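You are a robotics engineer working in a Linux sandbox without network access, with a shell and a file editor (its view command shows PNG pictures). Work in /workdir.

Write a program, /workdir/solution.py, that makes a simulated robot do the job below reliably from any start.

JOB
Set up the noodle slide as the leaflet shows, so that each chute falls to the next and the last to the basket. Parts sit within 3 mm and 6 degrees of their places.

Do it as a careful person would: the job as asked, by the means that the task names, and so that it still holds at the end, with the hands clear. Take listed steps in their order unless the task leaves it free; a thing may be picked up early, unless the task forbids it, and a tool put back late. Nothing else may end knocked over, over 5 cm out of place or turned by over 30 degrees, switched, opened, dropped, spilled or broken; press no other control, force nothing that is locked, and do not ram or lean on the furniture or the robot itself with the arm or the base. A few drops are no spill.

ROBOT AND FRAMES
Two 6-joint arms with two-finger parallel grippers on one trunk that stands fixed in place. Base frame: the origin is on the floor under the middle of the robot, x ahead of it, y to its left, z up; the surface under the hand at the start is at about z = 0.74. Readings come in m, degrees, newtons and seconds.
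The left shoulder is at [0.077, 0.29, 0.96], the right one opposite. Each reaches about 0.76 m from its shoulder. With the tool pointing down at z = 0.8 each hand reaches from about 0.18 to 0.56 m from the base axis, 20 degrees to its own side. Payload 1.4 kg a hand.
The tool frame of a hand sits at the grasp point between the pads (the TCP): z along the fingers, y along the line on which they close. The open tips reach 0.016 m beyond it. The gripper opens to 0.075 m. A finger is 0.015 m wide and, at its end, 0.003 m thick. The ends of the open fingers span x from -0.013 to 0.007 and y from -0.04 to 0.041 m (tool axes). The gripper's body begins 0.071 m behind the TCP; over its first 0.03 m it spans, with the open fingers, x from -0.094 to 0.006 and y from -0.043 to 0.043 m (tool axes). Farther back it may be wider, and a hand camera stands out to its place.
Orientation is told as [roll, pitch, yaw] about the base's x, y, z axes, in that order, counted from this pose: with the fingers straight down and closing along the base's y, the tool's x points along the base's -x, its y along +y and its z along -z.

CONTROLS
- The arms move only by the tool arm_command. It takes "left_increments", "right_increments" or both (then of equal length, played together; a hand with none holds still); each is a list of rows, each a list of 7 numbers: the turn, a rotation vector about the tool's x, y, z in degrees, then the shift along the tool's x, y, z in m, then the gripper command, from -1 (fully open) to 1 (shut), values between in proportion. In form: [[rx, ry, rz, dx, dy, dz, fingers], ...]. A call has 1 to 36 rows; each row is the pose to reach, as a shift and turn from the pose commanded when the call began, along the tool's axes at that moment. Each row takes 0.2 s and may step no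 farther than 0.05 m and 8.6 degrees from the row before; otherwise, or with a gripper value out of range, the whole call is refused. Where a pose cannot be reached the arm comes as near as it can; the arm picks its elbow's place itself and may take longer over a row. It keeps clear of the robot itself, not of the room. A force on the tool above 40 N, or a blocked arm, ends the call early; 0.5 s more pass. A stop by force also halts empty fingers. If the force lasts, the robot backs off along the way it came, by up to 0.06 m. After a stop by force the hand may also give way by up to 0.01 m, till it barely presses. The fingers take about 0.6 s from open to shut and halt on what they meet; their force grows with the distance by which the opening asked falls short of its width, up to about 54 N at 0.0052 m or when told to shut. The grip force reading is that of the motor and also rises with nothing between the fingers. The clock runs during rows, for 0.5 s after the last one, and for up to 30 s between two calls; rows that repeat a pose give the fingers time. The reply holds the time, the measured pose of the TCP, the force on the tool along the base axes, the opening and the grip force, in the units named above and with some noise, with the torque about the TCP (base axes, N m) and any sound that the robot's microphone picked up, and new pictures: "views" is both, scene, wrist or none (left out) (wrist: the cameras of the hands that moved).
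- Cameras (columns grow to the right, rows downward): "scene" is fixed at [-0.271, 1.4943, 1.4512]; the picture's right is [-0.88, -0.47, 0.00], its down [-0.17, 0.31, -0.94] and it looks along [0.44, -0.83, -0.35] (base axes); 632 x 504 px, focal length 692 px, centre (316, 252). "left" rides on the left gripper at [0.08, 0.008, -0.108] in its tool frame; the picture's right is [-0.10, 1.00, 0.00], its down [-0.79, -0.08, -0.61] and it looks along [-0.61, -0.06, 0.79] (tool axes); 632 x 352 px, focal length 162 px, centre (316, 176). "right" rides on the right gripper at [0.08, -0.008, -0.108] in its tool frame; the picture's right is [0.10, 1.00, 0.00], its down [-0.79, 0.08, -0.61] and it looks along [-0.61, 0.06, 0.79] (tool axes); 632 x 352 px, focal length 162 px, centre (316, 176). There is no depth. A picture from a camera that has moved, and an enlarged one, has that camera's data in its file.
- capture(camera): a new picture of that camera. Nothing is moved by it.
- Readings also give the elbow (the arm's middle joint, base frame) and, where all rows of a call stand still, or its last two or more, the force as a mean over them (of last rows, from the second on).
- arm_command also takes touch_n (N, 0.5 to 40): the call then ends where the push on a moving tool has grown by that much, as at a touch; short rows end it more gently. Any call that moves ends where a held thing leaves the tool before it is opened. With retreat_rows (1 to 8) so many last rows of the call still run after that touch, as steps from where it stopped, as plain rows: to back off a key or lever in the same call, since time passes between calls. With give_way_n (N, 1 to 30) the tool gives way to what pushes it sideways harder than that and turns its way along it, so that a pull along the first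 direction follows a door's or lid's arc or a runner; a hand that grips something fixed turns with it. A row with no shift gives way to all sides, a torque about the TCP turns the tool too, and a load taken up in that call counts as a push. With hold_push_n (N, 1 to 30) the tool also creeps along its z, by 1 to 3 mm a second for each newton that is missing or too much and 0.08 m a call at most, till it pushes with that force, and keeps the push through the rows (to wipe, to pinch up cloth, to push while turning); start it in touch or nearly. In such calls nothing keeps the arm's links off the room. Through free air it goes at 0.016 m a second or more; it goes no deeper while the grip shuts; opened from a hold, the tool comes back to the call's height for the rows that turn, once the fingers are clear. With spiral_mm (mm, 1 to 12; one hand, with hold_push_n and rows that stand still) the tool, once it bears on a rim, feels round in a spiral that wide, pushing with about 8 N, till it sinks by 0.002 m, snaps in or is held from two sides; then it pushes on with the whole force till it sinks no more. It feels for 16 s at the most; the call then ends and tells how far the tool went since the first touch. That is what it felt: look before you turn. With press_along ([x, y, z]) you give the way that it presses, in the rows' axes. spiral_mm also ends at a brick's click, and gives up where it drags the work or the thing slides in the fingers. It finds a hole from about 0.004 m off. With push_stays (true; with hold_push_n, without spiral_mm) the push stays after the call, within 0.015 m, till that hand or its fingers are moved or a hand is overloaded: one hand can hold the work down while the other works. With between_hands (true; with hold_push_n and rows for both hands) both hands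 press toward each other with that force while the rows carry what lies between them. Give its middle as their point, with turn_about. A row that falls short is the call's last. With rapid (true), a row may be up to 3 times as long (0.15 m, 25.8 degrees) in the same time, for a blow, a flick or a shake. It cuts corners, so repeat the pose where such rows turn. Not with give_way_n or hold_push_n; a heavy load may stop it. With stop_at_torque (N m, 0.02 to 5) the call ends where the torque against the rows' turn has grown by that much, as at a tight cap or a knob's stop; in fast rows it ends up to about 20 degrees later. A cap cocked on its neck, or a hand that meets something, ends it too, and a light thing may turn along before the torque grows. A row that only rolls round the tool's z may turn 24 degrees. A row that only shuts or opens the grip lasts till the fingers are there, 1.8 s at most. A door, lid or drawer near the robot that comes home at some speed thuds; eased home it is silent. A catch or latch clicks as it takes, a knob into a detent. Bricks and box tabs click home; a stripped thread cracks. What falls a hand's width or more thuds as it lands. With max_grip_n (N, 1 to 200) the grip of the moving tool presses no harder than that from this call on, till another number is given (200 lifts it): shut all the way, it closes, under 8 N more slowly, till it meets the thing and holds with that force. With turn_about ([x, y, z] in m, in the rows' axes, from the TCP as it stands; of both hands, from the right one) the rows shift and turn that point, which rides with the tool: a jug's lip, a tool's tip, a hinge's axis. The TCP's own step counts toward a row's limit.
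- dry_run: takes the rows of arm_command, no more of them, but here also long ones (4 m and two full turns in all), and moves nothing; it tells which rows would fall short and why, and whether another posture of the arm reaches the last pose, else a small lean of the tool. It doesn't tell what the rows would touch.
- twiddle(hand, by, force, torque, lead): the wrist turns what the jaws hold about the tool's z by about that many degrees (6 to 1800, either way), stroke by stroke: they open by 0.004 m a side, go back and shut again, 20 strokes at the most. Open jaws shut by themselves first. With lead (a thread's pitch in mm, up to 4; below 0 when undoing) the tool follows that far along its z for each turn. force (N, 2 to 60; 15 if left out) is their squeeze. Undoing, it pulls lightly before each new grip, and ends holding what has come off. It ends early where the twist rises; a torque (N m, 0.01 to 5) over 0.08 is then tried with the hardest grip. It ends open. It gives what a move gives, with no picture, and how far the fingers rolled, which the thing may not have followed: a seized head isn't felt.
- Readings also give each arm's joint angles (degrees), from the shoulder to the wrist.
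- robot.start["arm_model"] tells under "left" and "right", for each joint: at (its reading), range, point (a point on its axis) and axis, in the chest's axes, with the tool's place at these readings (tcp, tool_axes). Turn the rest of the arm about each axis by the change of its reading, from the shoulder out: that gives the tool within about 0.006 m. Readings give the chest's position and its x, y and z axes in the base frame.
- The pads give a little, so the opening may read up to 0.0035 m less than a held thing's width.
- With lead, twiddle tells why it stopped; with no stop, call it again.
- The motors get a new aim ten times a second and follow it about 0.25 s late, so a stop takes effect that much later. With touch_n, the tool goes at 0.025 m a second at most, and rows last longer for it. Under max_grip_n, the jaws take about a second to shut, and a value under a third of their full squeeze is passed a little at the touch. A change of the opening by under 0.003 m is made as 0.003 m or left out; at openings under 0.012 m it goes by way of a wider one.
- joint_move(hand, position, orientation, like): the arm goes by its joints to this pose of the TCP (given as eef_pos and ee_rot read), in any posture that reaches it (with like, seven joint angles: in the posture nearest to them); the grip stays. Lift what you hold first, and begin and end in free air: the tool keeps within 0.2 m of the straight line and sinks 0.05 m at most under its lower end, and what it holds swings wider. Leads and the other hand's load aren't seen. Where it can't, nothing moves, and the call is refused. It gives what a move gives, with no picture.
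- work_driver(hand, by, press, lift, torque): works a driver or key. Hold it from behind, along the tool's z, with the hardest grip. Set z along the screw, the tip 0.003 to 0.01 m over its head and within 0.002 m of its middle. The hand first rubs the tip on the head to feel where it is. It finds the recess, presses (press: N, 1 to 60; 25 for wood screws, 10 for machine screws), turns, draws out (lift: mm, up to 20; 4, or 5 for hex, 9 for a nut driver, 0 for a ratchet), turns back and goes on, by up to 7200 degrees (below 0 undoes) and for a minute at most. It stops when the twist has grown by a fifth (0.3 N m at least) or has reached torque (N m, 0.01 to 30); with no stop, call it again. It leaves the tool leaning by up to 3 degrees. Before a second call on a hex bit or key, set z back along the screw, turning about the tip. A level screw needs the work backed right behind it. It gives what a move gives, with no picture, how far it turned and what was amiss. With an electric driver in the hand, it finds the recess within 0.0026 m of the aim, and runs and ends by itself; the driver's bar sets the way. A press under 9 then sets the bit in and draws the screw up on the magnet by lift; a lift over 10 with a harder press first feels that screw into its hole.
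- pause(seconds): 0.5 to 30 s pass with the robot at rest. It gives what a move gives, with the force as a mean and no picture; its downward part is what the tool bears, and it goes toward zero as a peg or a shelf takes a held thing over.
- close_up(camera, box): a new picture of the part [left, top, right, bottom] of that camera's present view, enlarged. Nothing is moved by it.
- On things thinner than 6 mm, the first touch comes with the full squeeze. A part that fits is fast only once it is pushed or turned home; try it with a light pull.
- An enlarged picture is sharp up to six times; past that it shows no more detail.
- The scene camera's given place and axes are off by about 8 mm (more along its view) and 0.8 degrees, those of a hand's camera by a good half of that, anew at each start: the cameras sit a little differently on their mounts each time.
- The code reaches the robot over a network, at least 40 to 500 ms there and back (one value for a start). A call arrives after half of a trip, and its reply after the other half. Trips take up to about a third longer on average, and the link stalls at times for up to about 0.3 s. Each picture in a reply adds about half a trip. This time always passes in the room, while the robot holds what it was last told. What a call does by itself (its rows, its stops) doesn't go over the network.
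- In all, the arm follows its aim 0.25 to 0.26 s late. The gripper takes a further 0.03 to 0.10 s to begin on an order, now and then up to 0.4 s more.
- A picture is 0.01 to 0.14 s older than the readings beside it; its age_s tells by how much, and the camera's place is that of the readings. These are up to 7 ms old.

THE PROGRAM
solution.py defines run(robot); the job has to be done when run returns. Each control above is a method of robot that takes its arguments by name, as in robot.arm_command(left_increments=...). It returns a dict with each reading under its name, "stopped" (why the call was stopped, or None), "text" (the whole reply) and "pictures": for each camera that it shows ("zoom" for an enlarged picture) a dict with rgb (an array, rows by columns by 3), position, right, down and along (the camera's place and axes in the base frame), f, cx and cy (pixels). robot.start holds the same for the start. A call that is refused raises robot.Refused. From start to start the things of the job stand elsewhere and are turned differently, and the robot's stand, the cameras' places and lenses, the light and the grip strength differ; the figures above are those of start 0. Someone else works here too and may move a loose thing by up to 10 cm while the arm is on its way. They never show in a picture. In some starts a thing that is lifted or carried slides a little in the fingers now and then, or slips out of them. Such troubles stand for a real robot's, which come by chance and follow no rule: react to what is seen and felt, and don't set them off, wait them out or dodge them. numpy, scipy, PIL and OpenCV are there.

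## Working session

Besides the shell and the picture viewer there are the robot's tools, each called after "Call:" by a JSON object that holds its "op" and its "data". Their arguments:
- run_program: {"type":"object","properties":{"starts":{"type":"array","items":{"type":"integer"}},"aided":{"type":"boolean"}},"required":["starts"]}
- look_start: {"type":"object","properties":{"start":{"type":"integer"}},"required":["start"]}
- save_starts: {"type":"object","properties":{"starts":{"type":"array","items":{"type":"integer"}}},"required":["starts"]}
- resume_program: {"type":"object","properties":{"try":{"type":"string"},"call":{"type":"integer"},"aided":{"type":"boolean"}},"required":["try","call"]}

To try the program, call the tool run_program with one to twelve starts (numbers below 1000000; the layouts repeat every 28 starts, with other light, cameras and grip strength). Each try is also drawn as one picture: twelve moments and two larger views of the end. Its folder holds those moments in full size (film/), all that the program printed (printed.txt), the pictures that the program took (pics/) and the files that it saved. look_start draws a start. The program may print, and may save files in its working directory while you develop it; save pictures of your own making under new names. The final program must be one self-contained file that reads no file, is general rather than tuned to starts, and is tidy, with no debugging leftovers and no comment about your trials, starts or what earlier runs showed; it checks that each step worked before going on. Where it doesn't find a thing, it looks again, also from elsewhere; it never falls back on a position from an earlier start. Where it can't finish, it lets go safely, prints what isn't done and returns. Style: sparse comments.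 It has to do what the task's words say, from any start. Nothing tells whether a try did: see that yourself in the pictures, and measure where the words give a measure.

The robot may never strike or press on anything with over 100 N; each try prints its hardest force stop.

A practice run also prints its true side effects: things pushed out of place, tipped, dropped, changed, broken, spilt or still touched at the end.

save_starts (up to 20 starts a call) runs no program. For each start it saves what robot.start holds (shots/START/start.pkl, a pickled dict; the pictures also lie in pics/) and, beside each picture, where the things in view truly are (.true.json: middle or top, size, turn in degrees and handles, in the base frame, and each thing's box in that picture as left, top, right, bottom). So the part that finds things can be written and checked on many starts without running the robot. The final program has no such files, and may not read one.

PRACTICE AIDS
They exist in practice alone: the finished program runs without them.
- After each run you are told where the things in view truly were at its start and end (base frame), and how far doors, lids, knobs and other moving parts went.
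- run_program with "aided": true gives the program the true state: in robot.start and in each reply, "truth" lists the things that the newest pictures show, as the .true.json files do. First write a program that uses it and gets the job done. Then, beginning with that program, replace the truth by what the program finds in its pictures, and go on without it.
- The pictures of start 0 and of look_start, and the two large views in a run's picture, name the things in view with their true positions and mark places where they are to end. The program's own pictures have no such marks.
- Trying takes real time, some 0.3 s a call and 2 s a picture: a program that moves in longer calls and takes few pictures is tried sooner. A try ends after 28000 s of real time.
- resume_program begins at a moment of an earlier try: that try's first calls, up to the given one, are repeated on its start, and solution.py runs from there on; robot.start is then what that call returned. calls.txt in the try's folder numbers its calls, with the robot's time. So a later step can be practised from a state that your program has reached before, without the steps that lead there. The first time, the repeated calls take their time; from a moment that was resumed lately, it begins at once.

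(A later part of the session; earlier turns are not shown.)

```bash
cd /workdir && cat src/plan.py && cat src/parts.py | sed -n 1,272p
```

```text
# ---------------------------------------------------------------------- planning

BACK, LIFT, SAG, HOP = 0.06, 0.028, 0.015, 7.0
FURNITURE = [solid(2000, 2000, 0, 1000 * TABLE), solid(168, 450, 0, 868), rod(60, 0, 2000),
             rod(70, 0, 1000, (60, 300)), rod(70, 0, 1000, (60, -300))]


def gaps(arm, q, width, solids, load=None):
    """The room left round the arm, the hand and its load, for rows of joint angles."""
    (centres, radii), n = arm.balls(q, width), len(arm.BALLS)
    groups = [(centres[:, :n], radii[:n]), (centres[:, n:], radii[n:])]
    if load:
        skin = apply(arm.fk(q) @ load.T, load.kind.skin)
        groups += [(skin, 0.005), (skin - SAG * EZ, 0.005)]
    return np.min([clearance(c, r, solids) for c, r in groups], 0)


def rate(arm, tools, openings, entry, solids):
    """The cost of working at each tool pose: coming or going along the fingers, and straight up or down."""
    ways = [tools, moved(tools, 0.006 * EZ), moved(tools, (entry + LIFT) * EZ), tools @ shift(z=-BACK / 2), tools @ shift(z=-BACK)]
    q, cost = arm.ik(np.stack(ways, 1)), np.full(len(tools), np.inf)
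    margin = arm.margin(q).min(1)
    for opening in np.unique(openings):
        k = np.flatnonzero((margin > rad(3)) & (openings == opening))
        if len(k):
            gap = gaps(arm, q[k].reshape(-1, 6), opening, solids).reshape(len(k), -1)
            tight = ramp(gap[:, 1:].min(1), 0.01, 0) ** 2 + ramp(margin[k], rad(18), rad(3)) ** 2
            tight += ramp(q[k, :, 2].min(1), rad(-38), rad(-67)) ** 2
            cost[k] = np.where(gap.min(1) > 0, 5 * tight, np.inf)
    return cost


def grasp_costs(arm, kind, T, solids, dearest=np.inf):
    costs, k = np.full(len(kind.costs), np.inf), kind.costs < dearest
    costs[k] = rate(arm, T @ kind.grasps[k], kind.openings[k], kind.entry, solids) + kind.costs[k] / 2
    return costs


def by_family(kind, costs):
    """The least cost among grasps that the part's symmetry makes alike."""
    least = np.full(kind.family.max() + 1, np.inf)
    np.minimum.at(least, kind.family, costs)
    return least


def spots(part, things, rests):
    """Free places, spread over the trays and the table's front, where a part can be set down."""
    kind, others = part.kind, [t for t in things if t is not part]
    solids, out = [block for t in others for block in t.solids()], []
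    for rest in rests:
        span = 2 * math.pi / (len(kind.turns) if abs(rest[2, 2]) > 0.99 else 1)
        for yaw in np.arange(0, span - 0.01, rad(45)):
            places = grid(np.arange(0.29, 0.62, 0.02), np.arange(-0.5, 0.51, 0.02), [TABLE])
            places[:, 2] = [level_at(p, others) for p in places]
            poses = upright(places, yaw) @ rest
            skin = apply(poses, kind.skin)
            strip = (places[:, 0] < 0.38) & (np.abs(places[:, 1]) < 0.35) & (skin[..., 0].min(1) > 0.26)
            usable = np.where(places[:, 2] > TABLE, places[:, 2] < TABLE + 0.01, strip)
            room = clearance(skin + 0.001 * EZ, 0, solids)
            skin[..., 2] = TABLE + 0.04
            free = np.where(usable & (room > 0), clearance(skin, 0, solids, 0.06), 0)
            for _ in range(8):
                k = free.argmax()
                if free[k] > 0.015:
                    out.append(poses[k])
                    free[norm(places - places[k]) < 0.11] = 0
    return out


def plan(arms, things, parts, slot, shunned=()):
    """The first stage of the cheapest way of one of the parts to the slot: part, arm, grasp, and a stop if it needs one."""
    best = np.inf, None
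    for rests, dearest, content in (0, 1, 1.5), (0, 9, HOP + 1), (1, 3, 3 * HOP), (4, 9, 0):
        for part in parts:
            kind, solids = part.kind, FURNITURE + [block for t in things if t is not part for block in t.solids()]
            poses = [part.place(), slot] + spots(part, things, kind.rests[kind is RISER:rests])
            costs = np.array([[grasp_costs(arm, kind, T, solids, dearest) for T in poses] for arm in arms])
            costs[:, 1] += 3 * HOP * kind.rough
            for arm, grasp in shunned:
                costs[arms.index(arm), 0] += 6 * (norm(offset(grasp, part.place() @ kind.grasps) * [30, 30, 30, 3, 3, 3]) < 1)
            least = np.array([[by_family(kind, row) for row in rows] for rows in costs])
            stage = np.array([(least[:, [k]] + least).min((0, 2)) for k in range(len(poses))]) + HOP
            left = csgraph.dijkstra(np.where(np.isfinite(stage), stage, 0), indices=1)
            total = costs[:, :1] + least[..., kind.family] + np.r_[np.inf, left[1:]][:, None]
            a, k, g = np.unravel_index(total.argmin(), total.shape)
            best = min(best, (total[a, k, g], (part, arms[a], g, poses[k] if k > 1 else None)), key=lambda b: b[0])
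            if rests and best[0] < content:
                break
        if best[0] < content:
            break
    return best


def make_room(arms, things, parts, slot):
    """The first stage of setting aside a loose thing that keeps the hands from the parts."""
    def away(T):
        return min(norm((T - part.T)[:2, 3]) for part in parts)

    others = [t for t in things if t.kind in STOCK and t.parent is None and t not in parts and away(t.T) < 0.15]
    for other in sorted(others, key=lambda t: away(t.T)):
        if plan(arms, [t for t in things if t is not other], parts, slot)[1]:
            stops = [T for T in spots(other, things, other.kind.rests[other.kind is RISER:][:1]) if away(T) > 0.15]
            for stop in sorted(stops, key=away)[:5]:
                stage = plan(arms, things, [other], stop)[1]
                if stage:
                    return *stage[:3], stop if stage[3] is None else stage[3]


def in_sight(eyes, joint, inner, solids):
    """How much of a joint is seen from each eye; what lies within `inner` of it does not count as in the way."""
    ways = eyes - joint
    steps = np.linspace(inner, np.minimum(norm(ways) - 0.03, 0.6), 40).T[..., None] * unit(ways)[:, None]
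    sides = 0.012 * unit(np.cross(ways, EZ))[:, None]
    return np.mean([clearance(joint + steps + s * sides, 0, solids, 0.001) > 0 for s in (-1, 0, 1)], 0)


def lookouts(arm, seat, scene, solids):
    """Joint angles, best first, with which the idle arm sees across the other cameras' lines to the seat of this arm's load."""
    idle, kind, tool = arm.other, arm.held.kind, seat @ inv(arm.held.T)
    joint, inner = apply(seat, kind.entry * EZ), 0.025 if kind.pegged else norm(kind.shape.high[:2]) + 0.01
    heading, rise, far, k = grid(rad(np.arange(0, 360, 10)), rad([8, 16, 24, 33]), [0.25, 0.32, 0.4, 0.5], range(5)).T
    aside, lean = rad([(0, 42), (35, 42), (-35, 42), (35, 62), (-35, 62)])[k.astype(int)].T
    eyes = joint - far[:, None] * (about(EZ, heading) @ about(EY, rise))[..., 0]
    q = idle.ik(pose(hand_axes(heading + aside, lean - rise), eyes) @ pose(p=-idle.mount[:3, 3]))
    q, eyes = (a[(idle.margin(q) > rad(8)) & (eyes[:, 0] < 0.62)] for a in (q, eyes))
    working = arm.solve(np.array([moved(tool, (kind.entry + 0.004) * EZ), tool @ shift(z=-BACK)]))
    beam = cans(joint + np.outer(np.arange(0.1, 0.7, 0.04), unit(scene - joint)), [0.02] * 15)
    low = solid(2000, 2000, 0, 1000 * TABLE + 60)
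    free = gaps(idle, q, NARROW, solids + beam + [low] + arm.bulk(arm.q, 0.06) + arm.bulk(working[0], 0.06) + arm.bulk(working[1], 0.06)) > 0.025
    q, eyes = q[free], eyes[free]
    others = np.array([scene, apply(arm.fk(working[0]), arm.mount[:3, 3])])
    hiding = solids + placed(kind.solids, moved(seat, (kind.entry + 0.004) * EZ)) + cans(*arm.balls(working[0], arm.width))
    seen = in_sight(np.r_[others, eyes], joint, inner, hiding)
    ways = unit((np.r_[others, eyes] - joint) * (EX + EY))
    across = (1 - (ways[2:] @ ways[:2].T) ** 2) @ (seen[:2] * (1, 0.4) + 0.1)
    worth = seen[2:] ** 2 * (0.15 + across) * norm((eyes - joint)[:, :2]) / norm(eyes - joint) ** 2
    say('  lookouts', len(q), seen[:2], *[(round(worth[k], 1), round(seen[2 + k], 1), round(across[k], 1), (1000 * (eyes[k] - joint)).round()) for k in np.argsort(-worth)[:1]])  #DBG
    return q[np.argsort(-worth)[:(worth > 0).sum()]]


def route(arm, goal, width, solids, margin, rng):
    """Joint angles to pass through on a clear way to the goal, or None."""
    load, count, ends = arm.held, 240, np.array([arm.q, goal])
    stir = rng.normal(size=(count, 6)) * rad([15, 25, 20, 10, 15, 15]) * rng.uniform(0.1, 1, (count, 1))
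    stir[:, 1] = -np.abs(stir[:, 1])
    stir[:, 3] -= (stir[:, 1] + stir[:, 2]) * rng.uniform(0.3, 1, count)
    nodes = ends[0] + np.outer(rng.uniform(-0.5, 1.5, count).clip(0, 1), ends[1] - ends[0]) + stir
    ways_out = np.r_[np.outer([0.03, 0.06, 0.09], EZ), rng.uniform((-0.09, -0.06, 0), (0.02, 0.06, 0.1), (12, 3))]
    nodes = np.concatenate([nodes, *arm.ik(moved(arm.fk(ends), ways_out[:, None]))])
    nodes = nodes[arm.margin(nodes) > rad(6)]
    tips, room = arm.fk(ends)[:, :3, 3], gaps(arm, ends, width, solids, load) - 0.002

    def tipped(q):
        return tilt_of(arm.fk(q) @ load.T) if load and load.kind is DISH else np.zeros(len(q))

    def clear(q):
        need = (room + 10 * margin * norm(arm.fk(q)[:, None, :3, 3] - tips)).min(1).clip(max=margin)
        return (gaps(arm, q, width, solids, load) >= need) & (tipped(q) < tipped(ends).max() + rad(15))

    nodes = np.r_[ends, nodes[clear(nodes)]]
    places = arm.fk(nodes)[:, :3, 3]
    length = norm(places[:, None] - places) + 0.15 * norm(nodes[:, None] - nodes)
    low = ramp(places[:, 2] - TABLE, 0.13, 0.05)
    cost, checked = length + 0.04 + 1.5 * (low[:, None] + low) * norm(places[:, None, :2] - places[:, :2]), set()
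    for _ in range(400):
        far, onward = csgraph.dijkstra(cost, indices=1, return_predecessors=True)
        if not np.isfinite(far[0]):
            break
        path = [0]
        while path[-1] != 1:
            path.append(onward[path[-1]])
        for a, b in zip(path, path[1:]):
            if (a, b) not in checked and not clear(np.linspace(nodes[a], nodes[b], int(length[a, b] / 0.012) + 3)).all():
                cost[a, b] = cost[b, a] = np.inf
                cost[[a, b]] += 0.03
                cost[:, [a, b]] += 0.03
                break
            checked.add((a, b))
        else:
            return nodes[path[1:]]


# ---------------------------------------------------------------- the hand (mm)

OPEN, NARROW = 0.075, 0.016
FINGER = np.array([(-72, -93, 19, 12), (-64, -93, 21, 12), (-48, -59, 19, 8), (-35, -45, 14, 7), (-20, -31, 7.5, 6),
                   (-2, -19, 4, 4), (15, -6.5, 2, 2)])  # z, x of the back edge, thickness in front and behind


def fingers_shape(width):
    lofts, y = [], 500 * width
    for s in 1, -1:
        rings = np.array([[(6, s * y, z), (6, s * (y + front), z), (x, s * (y + back), z), (x, s * y, z)][::s]
                          for z, x, front, back in FINGER])
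        lofts.append(loft([np.tile(rings[0].mean(0), (4, 1)), *rings, np.tile(rings[-1].mean(0), (4, 1))], BLACK))
    return Shape(*lofts)


PALM = Shape(squared([(0, 0, -96), (50, 46, -96), (50, 46, -70), (0, 0, -70)], BLACK, (-42, 0)),
             turned([(0, -210), (32, -210), (32, -96), (0, -96)], BLACK, (-44, 0), n=8))
CAMERA_HOUSING = Shape(turned([(0, -139), (17, -129), (17, -111), (0, -101)], BLACK, (89, 0), n=8),
                       squared([(0, 0, -130), (45, 7, -130), (45, 7, -116), (0, 0, -116)], BLACK, (30, 0)))


def hand_balls(width):
    """Centres and radii, with some room to spare, of balls that fill the hand."""
    balls = [(x, y, -82, 18) for x in (-81, -56, -31, -7) for y in (-30, -10, 10, 30)]
    balls += [(-44, 0, z, 35) for z in (-115, -145, -175)] + [(-80, 0, -112, 22), (89, 9, -120, 18), (89, -9, -120, 18)]
    balls += [(x, 0, -123, 12) for x in (0, 20, 40, 60)]
    for z in 14, 8, 1, -7, -16, -27, -39, -52, -64:
        back, r = np.interp(z, FINGER[:, 0], FINGER[:, 1]), max(np.interp(z, FINGER[:, 0], FINGER[:, 2]) / 2, 1.5)
        for x in np.linspace(6 - r, back + r, int((6 - back) / max(7, 1.8 * r)) + 1):
            balls += [(x, s * (500 * width + r), z, r + 2 - z / 35) for s in (1, -1)]
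    balls = np.array(balls) / 1000
    return balls[:, :3], balls[:, 3]


# ----------------------------------------------------------------- the toy (mm)

TABLE, DECK = 0.74, 22
PEGS = (-35, -70), (-95, 25), (0, 85)
RECESSES = (-28, 7.5), (42, 7.5), (112, 7.5)
PUMP_POCKET, BASKET_POCKET = (120, 85, 21, 26), (90, -70, 44.25, 29.7)
RECESS_DEPTH, POCKET_DEPTH, PEG_HEIGHT = 8, 16, 12
POST_HEIGHT, PUMP_HEIGHT, RISER_HEIGHT = 50, 50, 205
TROUGH = pose(about(EY, rad(5)), (0, 0, 0.03565))
END_FOR_END = TROUGH @ upright((0, 0, 0), math.pi) @ inv(TROUGH)


def base_shape():
    a = np.arange(24) * math.pi / 12
    circle = np.c_[np.cos(a), np.sin(a)]
    square = np.array([(1, -1), (1, 0), (1, 1), (0, 1), (-1, 1), (-1, 0), (-1, -1), (0, -1)])
    lofts, holes = [squared([(0, 0, 3), (150, 118, 3), (150, 118, DECK), (0, 0, DECK)], BLUE, ghost=[2])], []
    lofts += [peg(6, DECK, DECK + PEG_HEIGHT, GREEN, BLUE, at) for at in PEGS]
    for at in RECESSES:
        floor = DECK - RECESS_DEPTH
        lofts.append(turned([(25, DECK), (24, DECK), (24, floor), (0, floor)], BLUE, at, ghost=[0]))
        holes.append(circle * 24.3 + at)
    for x, y, a, b in PUMP_POCKET, BASKET_POCKET:
        floor = DECK - POCKET_DEPTH
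        lofts.append(squared([(a + 1, b + 1, DECK), (a, b, DECK), (a, b, floor), (0, 0, floor)], BLUE, (x, y), [0]))
        holes.append(square * (a, b) + (x, y))
    return Shape(*lofts, pierced(square * (150, 118), holes, DECK, BLUE))


def chute_shape():
    a = np.linspace(0, math.pi, 15)

    def bowl(r):
        return np.r_[[(-r, 8)], np.c_[-r * np.cos(a), -r * np.sin(a)], [(r, 8)]]

    def ring(section, x):
        return 1000 * apply(TROUGH, np.c_[np.full(len(section), x), section] / 1000)

    def wall(outer, inner, x):
        return ring(np.r_[bowl(outer), [(18.8, 8)], bowl(inner)[::-1], [(-18.8, 8)]], x)

    def seam(x, way):
        rings = [ring(np.r_[bowl(r), bowl(r)[::-1]], x) for r in (20, 18.8, 17)]
        return loft(rings[::way], [GREEN, CREAM][::way], ghost=[0, 1])

    dam, hub = bowl(17.01), np.zeros((17, 2))
    return Shape(loft([wall(18.8, 18.8, -85), wall(20, 17, -85), wall(20, 17, 85), wall(18.8, 18.8, 85)],
                      [[GREEN] * 17 + [CREAM] * 18 + [GREEN]] * 3), seam(-85, 1), seam(85, 1),
                 loft([ring(hub, -84.99), ring(dam, -84.99), ring(dam, -81.5), ring(hub, -81.5)], CREAM),
                 turned([(0, 0), (14, 0), (14, 17.6)], GREEN))


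def chute_walls():
    staves = [solid(85, 3.5, -20, -17, frame=TROUGH @ pose(about(EX, rad(a)))) for a in range(-80, 81, 20)]
    sides = [solid(85, 1.5, -3, 8, at=(0, y), frame=TROUGH) for y in (-18.5, 18.5)]
    return staves + sides + [solid(1.75, 17, -15, 8, at=(-83.25, 0), frame=TROUGH), rod(14, 0, 17)]


def spout_shape():
    section = [(2.8, 14.1), (5, 15), (5.9, 17.2), (5.9, 22.8), (5, 25), (2.8, 25.9)]
    section += [(-y, z) for y, z in section[::-1]]
    return Shape(turned([(0, 0), (10.9, 0), (10.9, 25.8), (10.3, 27.2), (8.9, 27.8), (0, 27.8)], YELLOW),
                 turned([(0, 0), (4.9, 0), (7.35, 3.9), (7.35, 24.5), (6.6, 26.3), (4.85, 27), (0, 27)], YELLOW, (51.8, 0)),
                 loft([[(x, y, z) for y, z in section] for x in (7.5, 49)], YELLOW), sharp=False)


def grasps(points, width, headings, best_lean, side_leans=(0,), backs=(0, 6), spares=(17,), frame=np.eye(4), cost=0):
    """Rows of: tool pose in the part's frame, width there, opening to come with, cost, whether too rough for fitting."""
    choices = grid(range(len(points)), range(len(backs)), range(len(spares)), headings, np.arange(-120, 121, 7.5), side_leans)
    (k, b, s), (heading, lean, side) = choices[:, :3].astype(int).T, choices[:, 3:].T
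    tools = frame @ pose(hand_axes(rad(heading), rad(lean), rad(side)), np.array(points)[k] / 1000)
    tools = tools @ pose(p=np.outer(np.array(backs)[b], -EZ / 1000))
    total = cost + 0.3 * k + 0.7 * b + 2.5 * s + ((lean - best_lean) / 40) ** 2 + np.minimum((side / 20) ** 2, 1)
    return tools, np.full(len(k), width / 1000), np.minimum((width + np.array(spares)[s]) / 1000, OPEN), total, np.full(len(k), cost >= ROUGH)


class Kind:
    """`turns`: how many ways round it looks alike. `ups`: which of its directions may point up when it lies still."""

    def __init__(self, name, shape, solids, turns, ups=(EZ,), yaws=(0, 360), floor=0, paints=None):
        self.name, self.shape, self.solids, self.yaws, self.round = name, shape, solids, rad(yaws), turns > 4
        self.turns, self.floor = upright((0, 0, 0), np.arange(turns) * 2 * math.pi / turns), floor / 1000
        self.rests = [self.resting(Rotation.align_vectors([EZ], [up])[0].as_matrix()) for up in ups]
        self.paints = paints or sorted(set(shape.paint))
        self.core, self.skin = self.dots(0.6, 0.02), self.dots(1, 0.016)

    def resting(self, R):
        """The pose, turned so, that stands on the origin."""
        return pose(R, -(R @ self.shape.middle) * (1, 1, 0) - (self.shape.points @ R[2]).min() * EZ)

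    def leanings(self):
        """Poses between those of lying still, as against a rim; none with the part reaching high."""
        ways, a = self.turns[:, :3, :3], rad(np.arange(0, 360, 30))[:, None]
        ups = np.concatenate([np.cos(a) * one + np.sin(a) * two for one, two in ((EZ, EX), (EZ, EY), (EX, EY))])
        ups = ups[np.unique(np.round(ups @ ways @ (1, 2 ** 0.5, 3 ** 0.5), 5).max(0), return_index=True)[1]]
        poses = [self.resting(Rotation.align_vectors([EZ], [up])[0].as_matrix()) for up in ups if np.abs(up).max() < 0.99]
        return [T for T in poses if apply(T, self.shape.points)[:, 2].max() < 0.085]

    def dots(self, scale, gap):
        dots = np.concatenate([apply(frame, grid(*[np.linspace(-h, h, int(2 * h / gap) + 2)
                                                   for h in scale * (half - 0.3 * corner * (EX + EY))]))
                               for frame, half, corner in self.solids])
        return dots[(np.abs(dots - self.shape.middle) < self.shape.high - self.shape.middle + 0.025).all(1)]

    def fitted(self, entry, slack, force, *families, untouched=slice(0), walls=None, wobble=0.15):
        """`entry`: how deep it goes into its place; `slack`: how far off it may be as it enters (mm)."""
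        self.entry, self.slack, self.force, self.pegged = entry / 1000, slack / 1000, force, entry == PEG_HEIGHT
        self.play = np.r_[[0.0002 if self.pegged else self.slack] * 2, 0.0001, rad([wobble, wobble, 2.5])]
        tools, widths, openings, costs, rough = (np.concatenate(column) for column in zip(*families))
        free = np.zeros(len(tools), bool)
        for opening in np.unique(openings):
            centres, radii = hand_balls(opening)
            free[openings == opening] = clearance(apply(tools[openings == opening], centres), radii, walls or self.solids) > 0
        pads = np.array([(x, s, z) for z in range(-20, 16, 5) for s in (500, -500) for x in (6, np.interp(z, FINGER[:, 0], FINGER[:, 1]))])
        pads = pads * np.where([0, 1, 0], widths[:, None, None], 1) / 1000
        free &= clearance(apply(tools, pads), 0, self.solids[untouched]) > -0.0005
        self.grasps, self.widths, self.openings, self.costs, self.rough = (a[free] for a in (tools, widths, openings, costs, rough))
        keys = np.round((self.turns[:, None] @ self.grasps).reshape(len(self.turns), -1, 16) @ np.sqrt(np.arange(2, 18)), 7)
        self.family = np.unique(keys.min(0), return_inverse=True)[1]
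        return self


def tray(name, paint, *beside):
    a = rad(np.arange(4)[:, None] * 90 + [0, 30, 60, 90]).ravel()
    centres, ways = np.repeat([(1, 1), (-1, 1), (-1, -1), (1, -1)], 4, 0) * (98, 148), np.c_[np.cos(a), np.sin(a)]
    rings = [np.c_[centres * (r > 0) + r * ways, np.full(16, z)] for r, z in ((0, 0), (14, 0), (17, 10), (15, 13), (10, 5), (9, 0.5), (0, 0.5))]
    rims = [solid(4, 165, 0, 13, at=(s * 111, 0)) for s in (1, -1)] + [solid(115, 4, 0, 13, at=(0, s * 161)) for s in (1, -1)]
    return Kind(name, Shape(loft(rings, paint), sharp=False), [solid(115, 165, 0, 5), *rims, *beside], 1, yaws=(-25, 25), floor=5)


def leaflet():
    slant = pose(about(EY, rad(28)))
    rings = [1000 * apply(slant, np.array([(x, -y, z), (x, y, z), (-x, y, z), (-x, -y, z)]) / 1000)
             for x, y, z in ((0, 0, 0), (1, 210, 0), (1, 210, 297), (0, 0, 297))]
    return Kind('leaflet', Shape(loft(rings, WHITE)), [solid(8, 212, 0, 300, at=(4, 0), frame=slant)], 1,
                yaws=(-30, 30), paints=[OTHER])


ROUND, CROSSWISE, ROUGH = np.arange(0, 360, 15), np.array([0, 180]), 4
ALL_FACES = [EZ, EX, EY, -EZ]
OVERTURNED, ON_SIDE = pose(about(EX, math.pi)), {s: pose(about(EX, s * math.pi / 2)) for s in (1, -1)}
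ALONG_TROUGH = TROUGH @ pose(about(EY, math.pi / 2))
BASE = Kind('base', base_shape(), [solid(150, 118, -20, DECK)] + [solid(6, 6, DECK, DECK + PEG_HEIGHT, at=at) for at in PEGS],
            1, floor=DECK)
CLOTHS = solid(150, 150, 0, 60, at=(0, -355))
FIXTURES = tray('red tray', RED, CLOTHS), tray('brown tray', BROWN), leaflet()
POST = Kind('post', Shape(turned([(0, 0), (13.5, 0), (13.1, 6), (13.1, 40), (13.55, 50), (0, 50)], GREEN),
                          peg(6, 50, 62, CREAM, GREEN)), [rod(13.5, 0, 50), solid(6, 6, 50, 62)], 4, [EZ, EX]
            ).fitted(PEG_HEIGHT, 1.7, 200, grasps([(0, 0, 22), (0, 0, 30)], 26, ROUND, 22, spares=(17, 9)),
                     grasps([(0, 0, 25)], 26, ROUND, 60, backs=[11], spares=(17, 9), cost=ROUGH),
                     grasps([(0, 0, -25)], 26, ROUND, 60, backs=[11], frame=OVERTURNED, cost=ROUGH),
                     *[grasps([(0, 31 * s, 0)], 62, CROSSWISE, 0, (-8, 0, 8), (6, 10), frame=ON_SIDE[s], cost=ROUGH) for s in ON_SIDE])
CUP = Kind('cup', Shape(turned([(0, 0), (21.2, 0), (27.2, 49.8), (24.45, 49.8), (19, 5), (0, 5)], [OTHER] * 2 + [NAVY] * 3)),
           [rod(24, 0, 25), rod(27, 25, 50)], 24, [EZ, (1, 0, 0.12), -EZ], paints=[NAVY]
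           ).fitted(RECESS_DEPTH, 1.8, 25, grasps([(0, 0, 38)], 53, ROUND, 10, spares=(17, 10)),
                    grasps([(0, 0, -25)], 50, ROUND, 10, frame=OVERTURNED, cost=ROUGH))
DISH = Kind('dish', Shape(turned([(0, 0), (22.5, 0), (22.5, 24), (19.8, 24), (19.8, 15), (0, 15)], [OTHER] * 2 + [WHITE] * 2 + [OTHER])),
            [rod(22.5, 0, 24)], 24, paints=[GREEN]
            ).fitted(RECESS_DEPTH, 1.5, 30, grasps([(0, 0, 27)], 45, ROUND, 5, backs=[0]))
PUMP = Kind('pump', Shape(squared([(0, 0, 0), (20, 24.8, 0), (20, 24.8, 50), (5, 5, 50), (5, 5, 38), (0, 0, 38)], WHITE)),
            [solid(20, 25, 0, 50)], 2, ALL_FACES
            ).fitted(POCKET_DEPTH, 1.0, 40, grasps([(0, 0, 36), (0, 10, 36), (0, -10, 36)], 40, CROSSWISE + 90, 15, spares=(17, 9)),
                     grasps([(0, 0, 36), (8, 0, 36), (-8, 0, 36)], 50, CROSSWISE, 15, spares=(17, 9)),
                     grasps([(0, 0, -20)], 40, CROSSWISE + 90, 15, frame=OVERTURNED, cost=ROUGH),
                     grasps([(0, 0, -20)], 50, CROSSWISE, 15, frame=OVERTURNED, cost=ROUGH),
                     *[grasps([(0, 25 * s, 0)], 50, CROSSWISE, 0, (-10, 0, 10), frame=ON_SIDE[s], cost=ROUGH) for s in ON_SIDE])
BASKET = Kind('basket', Shape(squared([(0, 0, 0), (42.5, 28, 0), (42.5, 28, 38), (39.5, 25, 38), (39.5, 25, 3), (0, 0, 3)], WHITE)),
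              [solid(42.5, 28, 0, 38)], 2, ALL_FACES
              ).fitted(POCKET_DEPTH, 1.7, 30, grasps([(0, 0, 36), (15, 0, 36), (-15, 0, 36)], 56, CROSSWISE, 10, backs=[0]),
                       grasps([(41, 0, 28), (-41, 0, 28)], 3, CROSSWISE + 90, 10, backs=[0], cost=ROUGH),
                       grasps([(0, 26.5, 28), (0, -26.5, 28)], 3, CROSSWISE, 10, backs=[0], cost=ROUGH),
                       grasps([(x, 0, -15) for x in (0, 20, -20)], 56, CROSSWISE, 10, frame=OVERTURNED, cost=ROUGH),
                       *[grasps([(0, 19 * s, 15)], 38, CROSSWISE, 0, frame=ON_SIDE[s], cost=ROUGH) for s in ON_SIDE],
                       walls=[solid(42.5, 28, 0, 3)] + [wall for s in (1, -1) for wall in (
                           solid(1.5, 28, 0, 38, at=(41 * s, 0)), solid(42.5, 1.5, 0, 38, at=(0, 26.5 * s)))])
ON_AXIS = [(x, 0, 0) for x in (0, 20, -20, 40, -40)]
CHUTE = Kind('chute', chute_shape(),
             [rod(14, 0, 18), solid(7, 20, -85, 85, at=(-1, 0), frame=ALONG_TROUGH), solid(14, 19.5, -85, 85, 14, (6, 0), ALONG_TROUGH)],
             1, [TROUGH[:3, :3] @ up if up is not EZ else up for up in (EZ, (0, 1, 0.17), (0, -1, 0.17), -EZ)]
             ).fitted(PEG_HEIGHT, 1.7, 200, grasps(ON_AXIS, 40, CROSSWISE, 10, frame=TROUGH),
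                      grasps(ON_AXIS, 41, CROSSWISE, 10, (-20, -10, 10, 20), backs=[-1], frame=TROUGH),
                      grasps([(0, 0, -4), (0, 0, -1)], 28, CROSSWISE + 90, 70, (-15, 0, 15), (8,), frame=OVERTURNED, cost=ROUGH),
                      grasps([(0, 0, 22)], 44.5, CROSSWISE, 10, (-98, -90, -82, 82, 90, 98), (10, 15), cost=ROUGH),
                      grasps([(x, y, 11) for x in (0, 40, -40) for y in (18.5, -18.5)], 3.5, CROSSWISE, 10, (-12, 0, 12), [0],
                             frame=TROUGH, cost=ROUGH + 1),
                      grasps([(-83.25, y, z) for y, z in ((0, 6), (4, 8), (-4, 8))], 3, CROSSWISE + 90, 20, backs=(0, 4),
                             frame=TROUGH, cost=ROUGH + 2), walls=chute_walls())
RISER = Kind('riser', Shape(turned([(0, 12), (7.5, 12), (7.5, 193), (0, 193)], WHITE), peg(4.5, 193, 205, WHITE, WHITE),
                            squared([(0, 0, 0), (3, 3, 0), (4.5, 4.5, 2.3), (4.5, 4.5, 12)], WHITE)),
             [rod(7.5, 0, 205)], 4, [EZ, EX]
             ).fitted(PEG_HEIGHT, 1.6, 200, grasps([(0, 0, z) for z in (70, 95, 120, 145, 170)], 15, ROUND, 50, backs=(0, 11)),
                      grasps([(0, 0, z) for z in (30, 100, 175)], 15, ROUND, 70, backs=[14], spares=(17, 9), cost=ROUGH),
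                      grasps([(0, 0, -z) for z in (30, 100, 175)], 15, ROUND, 70, backs=[14], spares=(17, 9), frame=OVERTURNED, cost=ROUGH),
                      wobble=4)
SPOUT = Kind('spout', spout_shape(), [rod(11, 0, 28), rod(7.5, 0, 27, (52, 0)), solid(26, 6, 14, 26, at=(26, 0))], 1,
             [EZ, (-0.068, 1, 0), (-0.068, -1, 0), -EZ]
             ).fitted(PEG_HEIGHT, 1.6, 200, grasps([(0, 0, 20)], 22, np.arange(0, 360, 7.5), 20, backs=(0, 7, 10, 13), spares=(17, 9)),
                      grasps([(24.2, 0, 17)], 70, CROSSWISE + 90, 20, backs=(0, 7, 11), cost=2),
                      grasps([(24.2, 0, -12)], 70, CROSSWISE + 90, 20, backs=(3, 9), frame=OVERTURNED, cost=ROUGH),
                      grasps([(0, 0, -8)], 22, ROUND, 20, backs=(0, 7, 12), frame=OVERTURNED, cost=ROUGH),
                      *[grasps([(0, 14 * s, 0)], 28, CROSSWISE, 0, (-10, 0, 10), (7, 11), frame=ON_SIDE[s], cost=ROUGH) for s in ON_SIDE],
                      untouched=slice(1, 3), wobble=5)
STOCK = {PUMP: 1, BASKET: 1, CUP: 2, DISH: 1, POST: 6, CHUTE: 3, RISER: 1, SPOUT: 1}


class Part(Body):
    def __init__(self, kind, T):
        super().__init__(T, kind.shape)
        self.kind, self.home = kind, None

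    def solids(self):
        return placed(self.kind.solids, self.place())


class Slot:
    """Where a part belongs: on the base, or on the part in an earlier slot."""

    def __init__(self, name, kind, on=None, at=(0, 0), z=0, yaw=0):
        self.name, self.kind, self.on, self.part = name, kind, on, None
        self.T = upright(np.r_[at, z] / 1000, rad(yaw))
        self.home = self.T if on is None else on.home @ self.T


def leaflet_steps():
    pump = Slot('pump', PUMP, None, PUMP_POCKET[:2], DECK - POCKET_DEPTH)
    steps = [pump, Slot('basket', BASKET, None, BASKET_POCKET[:2], DECK - POCKET_DEPTH)]
    steps += [Slot(kind.name, kind, None, at, DECK - RECESS_DEPTH) for kind, at in zip((CUP, CUP, DISH), RECESSES[1:] + RECESSES[:1])]
    towers = [Slot('post', POST, None, at, DECK) for at in PEGS]
    steps += towers
    for name, yaw in ('lowest chute', 0), ('middle chute', -90), ('highest chute', 180):
        steps.append(Slot(name, CHUTE, towers[0], z=POST_HEIGHT, yaw=yaw))
        towers = [Slot('post', POST, below, z=POST_HEIGHT) for below in towers[1:]]
        steps += towers
    riser = Slot('riser', RISER, pump, z=PUMP_HEIGHT - PEG_HEIGHT)
    return steps + [riser, Slot('spout', SPOUT, riser, z=RISER_HEIGHT - PEG_HEIGHT, yaw=180)]
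```

```bash
cd /workdir && grep -n 'PICK 14' runs/034_start124/log.txt | head -3 | cut -c1-150; awk '/PICK 14/{f=1} f' runs/034_start124/log.txt | sed -E 's/^\[([0-9]+) p[0-9]+ [0-9]+s\] +/\1 /; s/ +/ /g' | cut -c1-160 | head -60
```

```text
951:[888 p379 1506s] PICK 14 riser right 0.06 (599 -413 750 y3 t1) lean 61.03 15.0 False
888 PICK 14 riser right 0.06 (599 -413 750 y3 t1) lean 61.03 15.0 False
888 go right 2 0.02 (560 -379 849 y-43 t120)
890 close 0.77 118 [ 0. 2.1 -0.7 -0.5 0.6 0.6] (599 -411 749 y3 t1) ERR(-6 2 3 y2 t1/0)
892 reach [ 9.9 -0.2 3.4 0. -1.1 0.3] [ 0.2 -0.7 -1.1 -0.2 0. -0.1]
893 width 13.7 15.0
894 gripped 0.75 [-0.1 0.5 -0.8 -0.9 0.1 -0.3] [1.1 1. 0.5 0.6 0.6 3.4]
895 put riser slot 0.21
895 go right 2 0.02 (617 -129 894 y48 t121)
896 lookouts 91 [0.33 1. ] (np.float64(1.7), np.float64(1.0), np.float64(0.5), array([-343., 198., 56.]))
896 go left 2 0.02 (321 -57 852 y-65 t126)
902 in hand [0.56 0.63 0.65] 3 0.87 SLID [-3.5 -1. -0.6 0.1 0.2 0.4]
902 measured 0.66/347 0.95/203 0.97/525 [0.3 0.3 0.2 0.2 0.2 1.9] ERR(-5 -5 -0 y2 t4/2)
903 rehearse 22.0 [-12.6 2.1 18.4 0.4 1.6 0.1] False [0.2 0.3 1.4]
903 SETBACK the hand does not come to the place 
904 put riser slot 0.31
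904 go left 2 0.02 (350 435 1173 y25 t105)
905 go right 1 0.02 (615 -130 899 y47 t125)
906 lookouts 87 [0.33 1. ] (np.float64(1.7), np.float64(1.0), np.float64(0.5), array([-343., 198., 56.]))
906 go left 2 0.02 (320 -58 852 y-65 t126)
912 in hand [0.74 0.69 0.67] 3 0.92 SLID [ 1.2 0.1 0.8 -0.1 -3. 0.1]
912 measured 0.67/355 0.95/223 0.99/548 [0.3 0.2 0.2 0.2 0.2 1.6] ERR(-5 -6 -0 y3 t2/7)
913 rehearse 22.0 [-10.2 0.6 17.7 -0.2 0.9 0.7] False [-0.1 -0.3 1.4]
914 rehearse 16.5 [-0.3 0.5 17.7 -0.1 0. -0.2] True [0.6 0.5 1.2]
917 in hand [0.71 0.71 0.7 ] 3 0.86 [-0.2 -0. -0.1 0.1 0.2 -0.1]
917 measured 0.63/237 0.97/103 0.93/133 [0.3 0.3 0.2 0.2 0.2 1.4] ERR(-5 -5 -2 y3 t2/5)
918 rehearse 16.5 [-2.3 -3.5 15.6 -0.6 1.2 -0.8] False [ 0. -0.3 1.9]
919 rehearse 16.5 [ 0.3 -2. 15.7 -0.4 0.3 -0.7] False [0.1 0.1 1.6]
920 rehearse 16.5 [-0.1 -2.4 16.1 -0.4 0.4 -0.4] False [ 0.3 -0.4 1.2]
921 rehearse 16.5 [-0.2 -0.6 15.8 -0.3 0.1 -0.3] True [ 0.1 -0.5 0.6]
922 creep 13.5 [-0.6 -0.9 12.3 -0.3 0.2 -0.3] [-4.7 -0.8 0.1]
923 rehearse 16.5 [ 0.1 -0.3 17.9 -0.2 -0.2 -0.1] True [-0.9 -0.2 1.1]
924 creep 13.5 [-0.3 -0. 14.6 -0.2 -0. 0. ] [-0.5 -0.2 1.7]
925 step 10.5 [ 0.4 0.1 10.1 -0.2 0.1 -0. ] [-2.8 -1. 2. ]
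926 step 7.5 [ 1.2 0.5 8.7 -0.1 -0.3 0. ] [ 0.5 -0.4 2. ]
927 step 4.5 [ 2.7 1. 8.1 0. -0.7 0.1] [-0.1 -0.1 3.6]
928 step 1.5 [ 4.1 2.3 7.3 0.4 -0.9 0.3] [-1.3 -1.6 6.2]
929 in hand [0.74 0.69 0.68] 3 0.93 [-0.4 -0. -0.2 -0. 0.2 0. ]
929 pressed [ 4. 2.9 8.4 0.3 -0.9 0.3] 8.49
929 BLOCKED [-0.27 -0.01] [0. 0.]
931 rehearse 16.5 [-1.4 2.1 17.4 0.3 -0.1 0.5] False [-0.1 -0.7 0.5]
932 rehearse 16.5 [-0.2 0.9 16.6 0.3 0.2 0.3] False [-0.6 0. 1.9]
935 in hand [0.72 0.67 0.69] 3 0.86 [ 0. 0. 0.1 0. -0.6 -0.1]
935 measured 0.63/227 0.95/108 0.95/136 [0.3 0.3 0.2 0.2 0.2 1.4] ERR(-6 -5 -2 y3 t0/7)
936 rehearse 16.5 [-0.3 -0.7 15.9 -0.2 -0.1 0.5] False [-2. -1.2 1.6]
937 rehearse 16.5 [ 1.8 0. 16.9 -0.2 -0.1 -0. ] False [-0.3 -1.1 1.6]
938 rehearse 16.5 [ 0.5 0.3 16.9 -0.1 -0. 0. ] True [ 1.1 -0.8 0.7]
939 creep 13.5 [-0.3 -0.3 14. -0.1 -0.1 -0. ] [-0.6 -0.4 1.8]
940 step 10.5 [-0.1 0.6 11.5 -0.1 -0.1 -0.1] [ 0.1 -0.7 1.5]
941 step 7.5 [ 0.3 0.8 8.7 -0. -0.2 -0.1] [ 0.7 -0.3 0.9]
942 step 4.5 [ 3.1 1. 7.7 0.1 -0.7 -0.1] [-4.2 -1.2 4.2]
943 step 1.5 [ 3.2 1.8 7. 0.5 -0.7 -0.4] [-3.6 -1.1 8.1]
944 step -1.5 [ 3.4 2.5 6.3 0.8 -0.6 -0.2] [-6.5 -3.7 10.6]
945 in hand [0.74 0.71 0.69] 3 0.94 [-0.4 0.1 -0.2 0.1 -0.1 -0.1]
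945 pressed [ 3.1 3.6 7.4 0.8 -0.7 -0.1] 7.47
948 in hand [0.74 0.69 0.65] 3 0.93 SLID [-0.1 -0.2 0.2 -0. -0.8 0.1]
948 measured 0.63/214 0.92/100 0.95/139 [0.4 0.3 0.3 0.2 0.3 1.8] ERR(-4 -4 -2 y5 t1/6)
948 pressed [ 4.4 2.3 9.1 0.9 -0.4 1.1] 9.24
948 BLOCKED [ 0.74 -0.26] [-0. 0.]
950 rehearse 16.5 [-0.7 0.6 16.9 0.1 0.1 0.1] False [ 0.3 -1.4 2. ]
953 in hand [0.73 0.7 0.7 ] 3 0.93 SLID [ 0.2 -0.1 0.1 -0.1 -0.9 0.1]
```

```bash
cd /workdir && cat tmp/st.py; cat tmp/replay.py; cat tmp/show.py
```

```text
import glob,re,numpy as np,collections,sys
R=collections.defaultdict(list); M=collections.defaultdict(list)
for d in sorted(sum([glob.glob('/workdir/runs/%s_*'%a) for a in sys.argv[1:]],[])):
    L=open(d+'/log.txt').read().split('\n'); last=None; kind=None; d=d.split('/')[-1].replace('_start',':')
    for l in L:
        if 'NOTE' in l or 'SETBACK st' in l: continue
        m=re.search(r'\] put (.*?) slot',l)
        if m: kind=m[1].split()[-1]; last=None
        if ' measured ' in l and kind: M[kind].append((float(l.split('measured')[1].split('/')[0]),d,l.split()[0]))
        if ' pressed ' in l: last=[float(x) for x in re.findall(r'\[([^\]]*)\]',l)[-1].split()]+[float(l.split()[-1])]
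        if 'BLOCKED' in l: last=None
        if (' seated? ' in l or 'not seated' in l) and last:
            R[kind].append((np.hypot(*last[:2]),last[-1],d,l.split()[0])); last=None
for k,v in R.items():
    a=np.array([x[:2] for x in v]); print(k,len(v),'lat',np.percentile(a[:,0],[50,90,100]).round(1),'left',np.percentile(a[:,1],[50,90,100]).round(1),[(round(float(x[0]),1),x[1],x[2],x[3]) for x in v if x[0]>3.3 or x[1]>(6 if k in('post','chute','riser','spout') else 99)][:5])
for k,v in M.items():
    a=np.array([x[0] for x in v]); print(k,len(a),np.percentile(a,[1,5,25,50]).round(2),sorted({x[1] for x in v if x[0]<0.75})[:8])
# replay.py run [own] : runs solution.py (or the run's own) on the recorded replies
from show import *
class Done(BaseException): pass
class Fake:
    class Refused(Exception): pass
    def __init__(s,d,until=1e9):
        s.d,s.calls,s.n,s.until=d,stream(d+'/calls.pkl'),0,until; s.start=s.fill(0)
    def fill(s,n):
        r=s.calls[n][2]
        for k,p in r['pictures'].items(): p['rgb']=np.array(Image.open(picfile(s.d,n,k)).convert('RGB')); p['n']=n
        return r
    def __getattr__(s,name):
        def call(**kw):
            s.n+=1
            if s.n>=len(s.calls) or s.n>s.until: raise Done('end')
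            if s.calls[s.n][0]!=name: raise Done('diverged at %d'%s.n)
            r=s.fill(s.n); D=s.G['DEV']; D['calls']=s.n; D['truth']=r.get('truth') or D['truth']; return r
        return call
def replay(r,own=False,until=1e9):
    d=rundir(r); g={'__name__':'sol'}; exec(compile(open(d+'/solution.py' if own else '/workdir/solution.py').read(),'solution.py','exec'),g)
    g['DEV'].update(replay=True,logname='/workdir/tmp/replay.log'); f=Fake(d,until); f.G=g; job=g['Job'](f)
    try: job.work()
    except Done as e: print(e)
    return job,g
if __name__=='__main__': replay(sys.argv[1],len(sys.argv)>2)
# show.py run n n n ... : overlays of the fitted outlines (yellow = matched)
from util import *
import os
G=load('kin','shape','colour','fit','parts'); globals().update(G)
KINDS={k.name:k for k in (*STOCK,*FIXTURES,BASE)}
def stream(path):
    out=[]; f=open(path,'rb')
    while True:
        try: out.append(pickle.load(f))
        except Exception: return out
def rundir(r): return glob.glob(f'/workdir/runs/{r.replace(":","_start")}')[0]
_F={}
def picfile(d,n,k='zoom'):
    if n==0: return f'{d}/pics/000_{k}.png'
    if d not in _F:
        ns=[i for i,c in enumerate(stream(d+'/calls.pkl')) if i and c[2]['pictures']]
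        fs=sorted({int(os.path.basename(f).split('_')[0]) for f in glob.glob(d+'/pics/*.png')}-{0})
        _F[d]=dict(zip(ns,fs))
    return f'{d}/pics/{_F[d][n]:03d}_{k}.png'
def scene_of(d,n,snaps=None):
    sn=[s for s in (snaps or stream(d+'/snaps.pkl')) if s[0]==n]
    rgb=np.array(Image.open(picfile(d,n)).convert('RGB'))
    if not sn: return rgb,None,None
    _,T,f,c,grey,scr,ths=sn[-1]
    v=View(dict(rgb=rgb,f=f,cx=c[0]+.5,cy=c[1]+.5),Body(T),grey,[Body(P,PALM if k=='palm' else CAMERA_HOUSING if k=='cam' else fingers_shape(k)) for k,P in scr])
    things=[Part(KINDS[k],P) for k,P,_ in ths]
    return v,things,[t for t,x in zip(things,ths) if x[2]]
if __name__=='__main__':
    d=rundir(sys.argv[1]); snaps=stream(d+'/snaps.pkl'); ims=[]
    picfile(d,min(s[0] for s in snaps if s[0]))
    for n in map(int,sys.argv[2:]):
        n=max(k for k in _F[d] if k<=n)
        v,things,sought=scene_of(d,n,snaps)
        im=v if things is None else overlay(G,v,things,sought)
        if im.shape[0]>352 and len(sys.argv)>4: im=cv2.resize(im,None,fx=352/504,fy=352/504,interpolation=cv2.INTER_AREA)
        cv2.putText(im,str(n),(4,16),0,0.6,(255,0,0),2); ims.append(im)
    mont(ims,2,'/workdir/tmp/a.png')
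```

```bash
cd /workdir/tmp && python3 show.py 034:124 907 908 909 910 && echo ok
```

```text
ok
```

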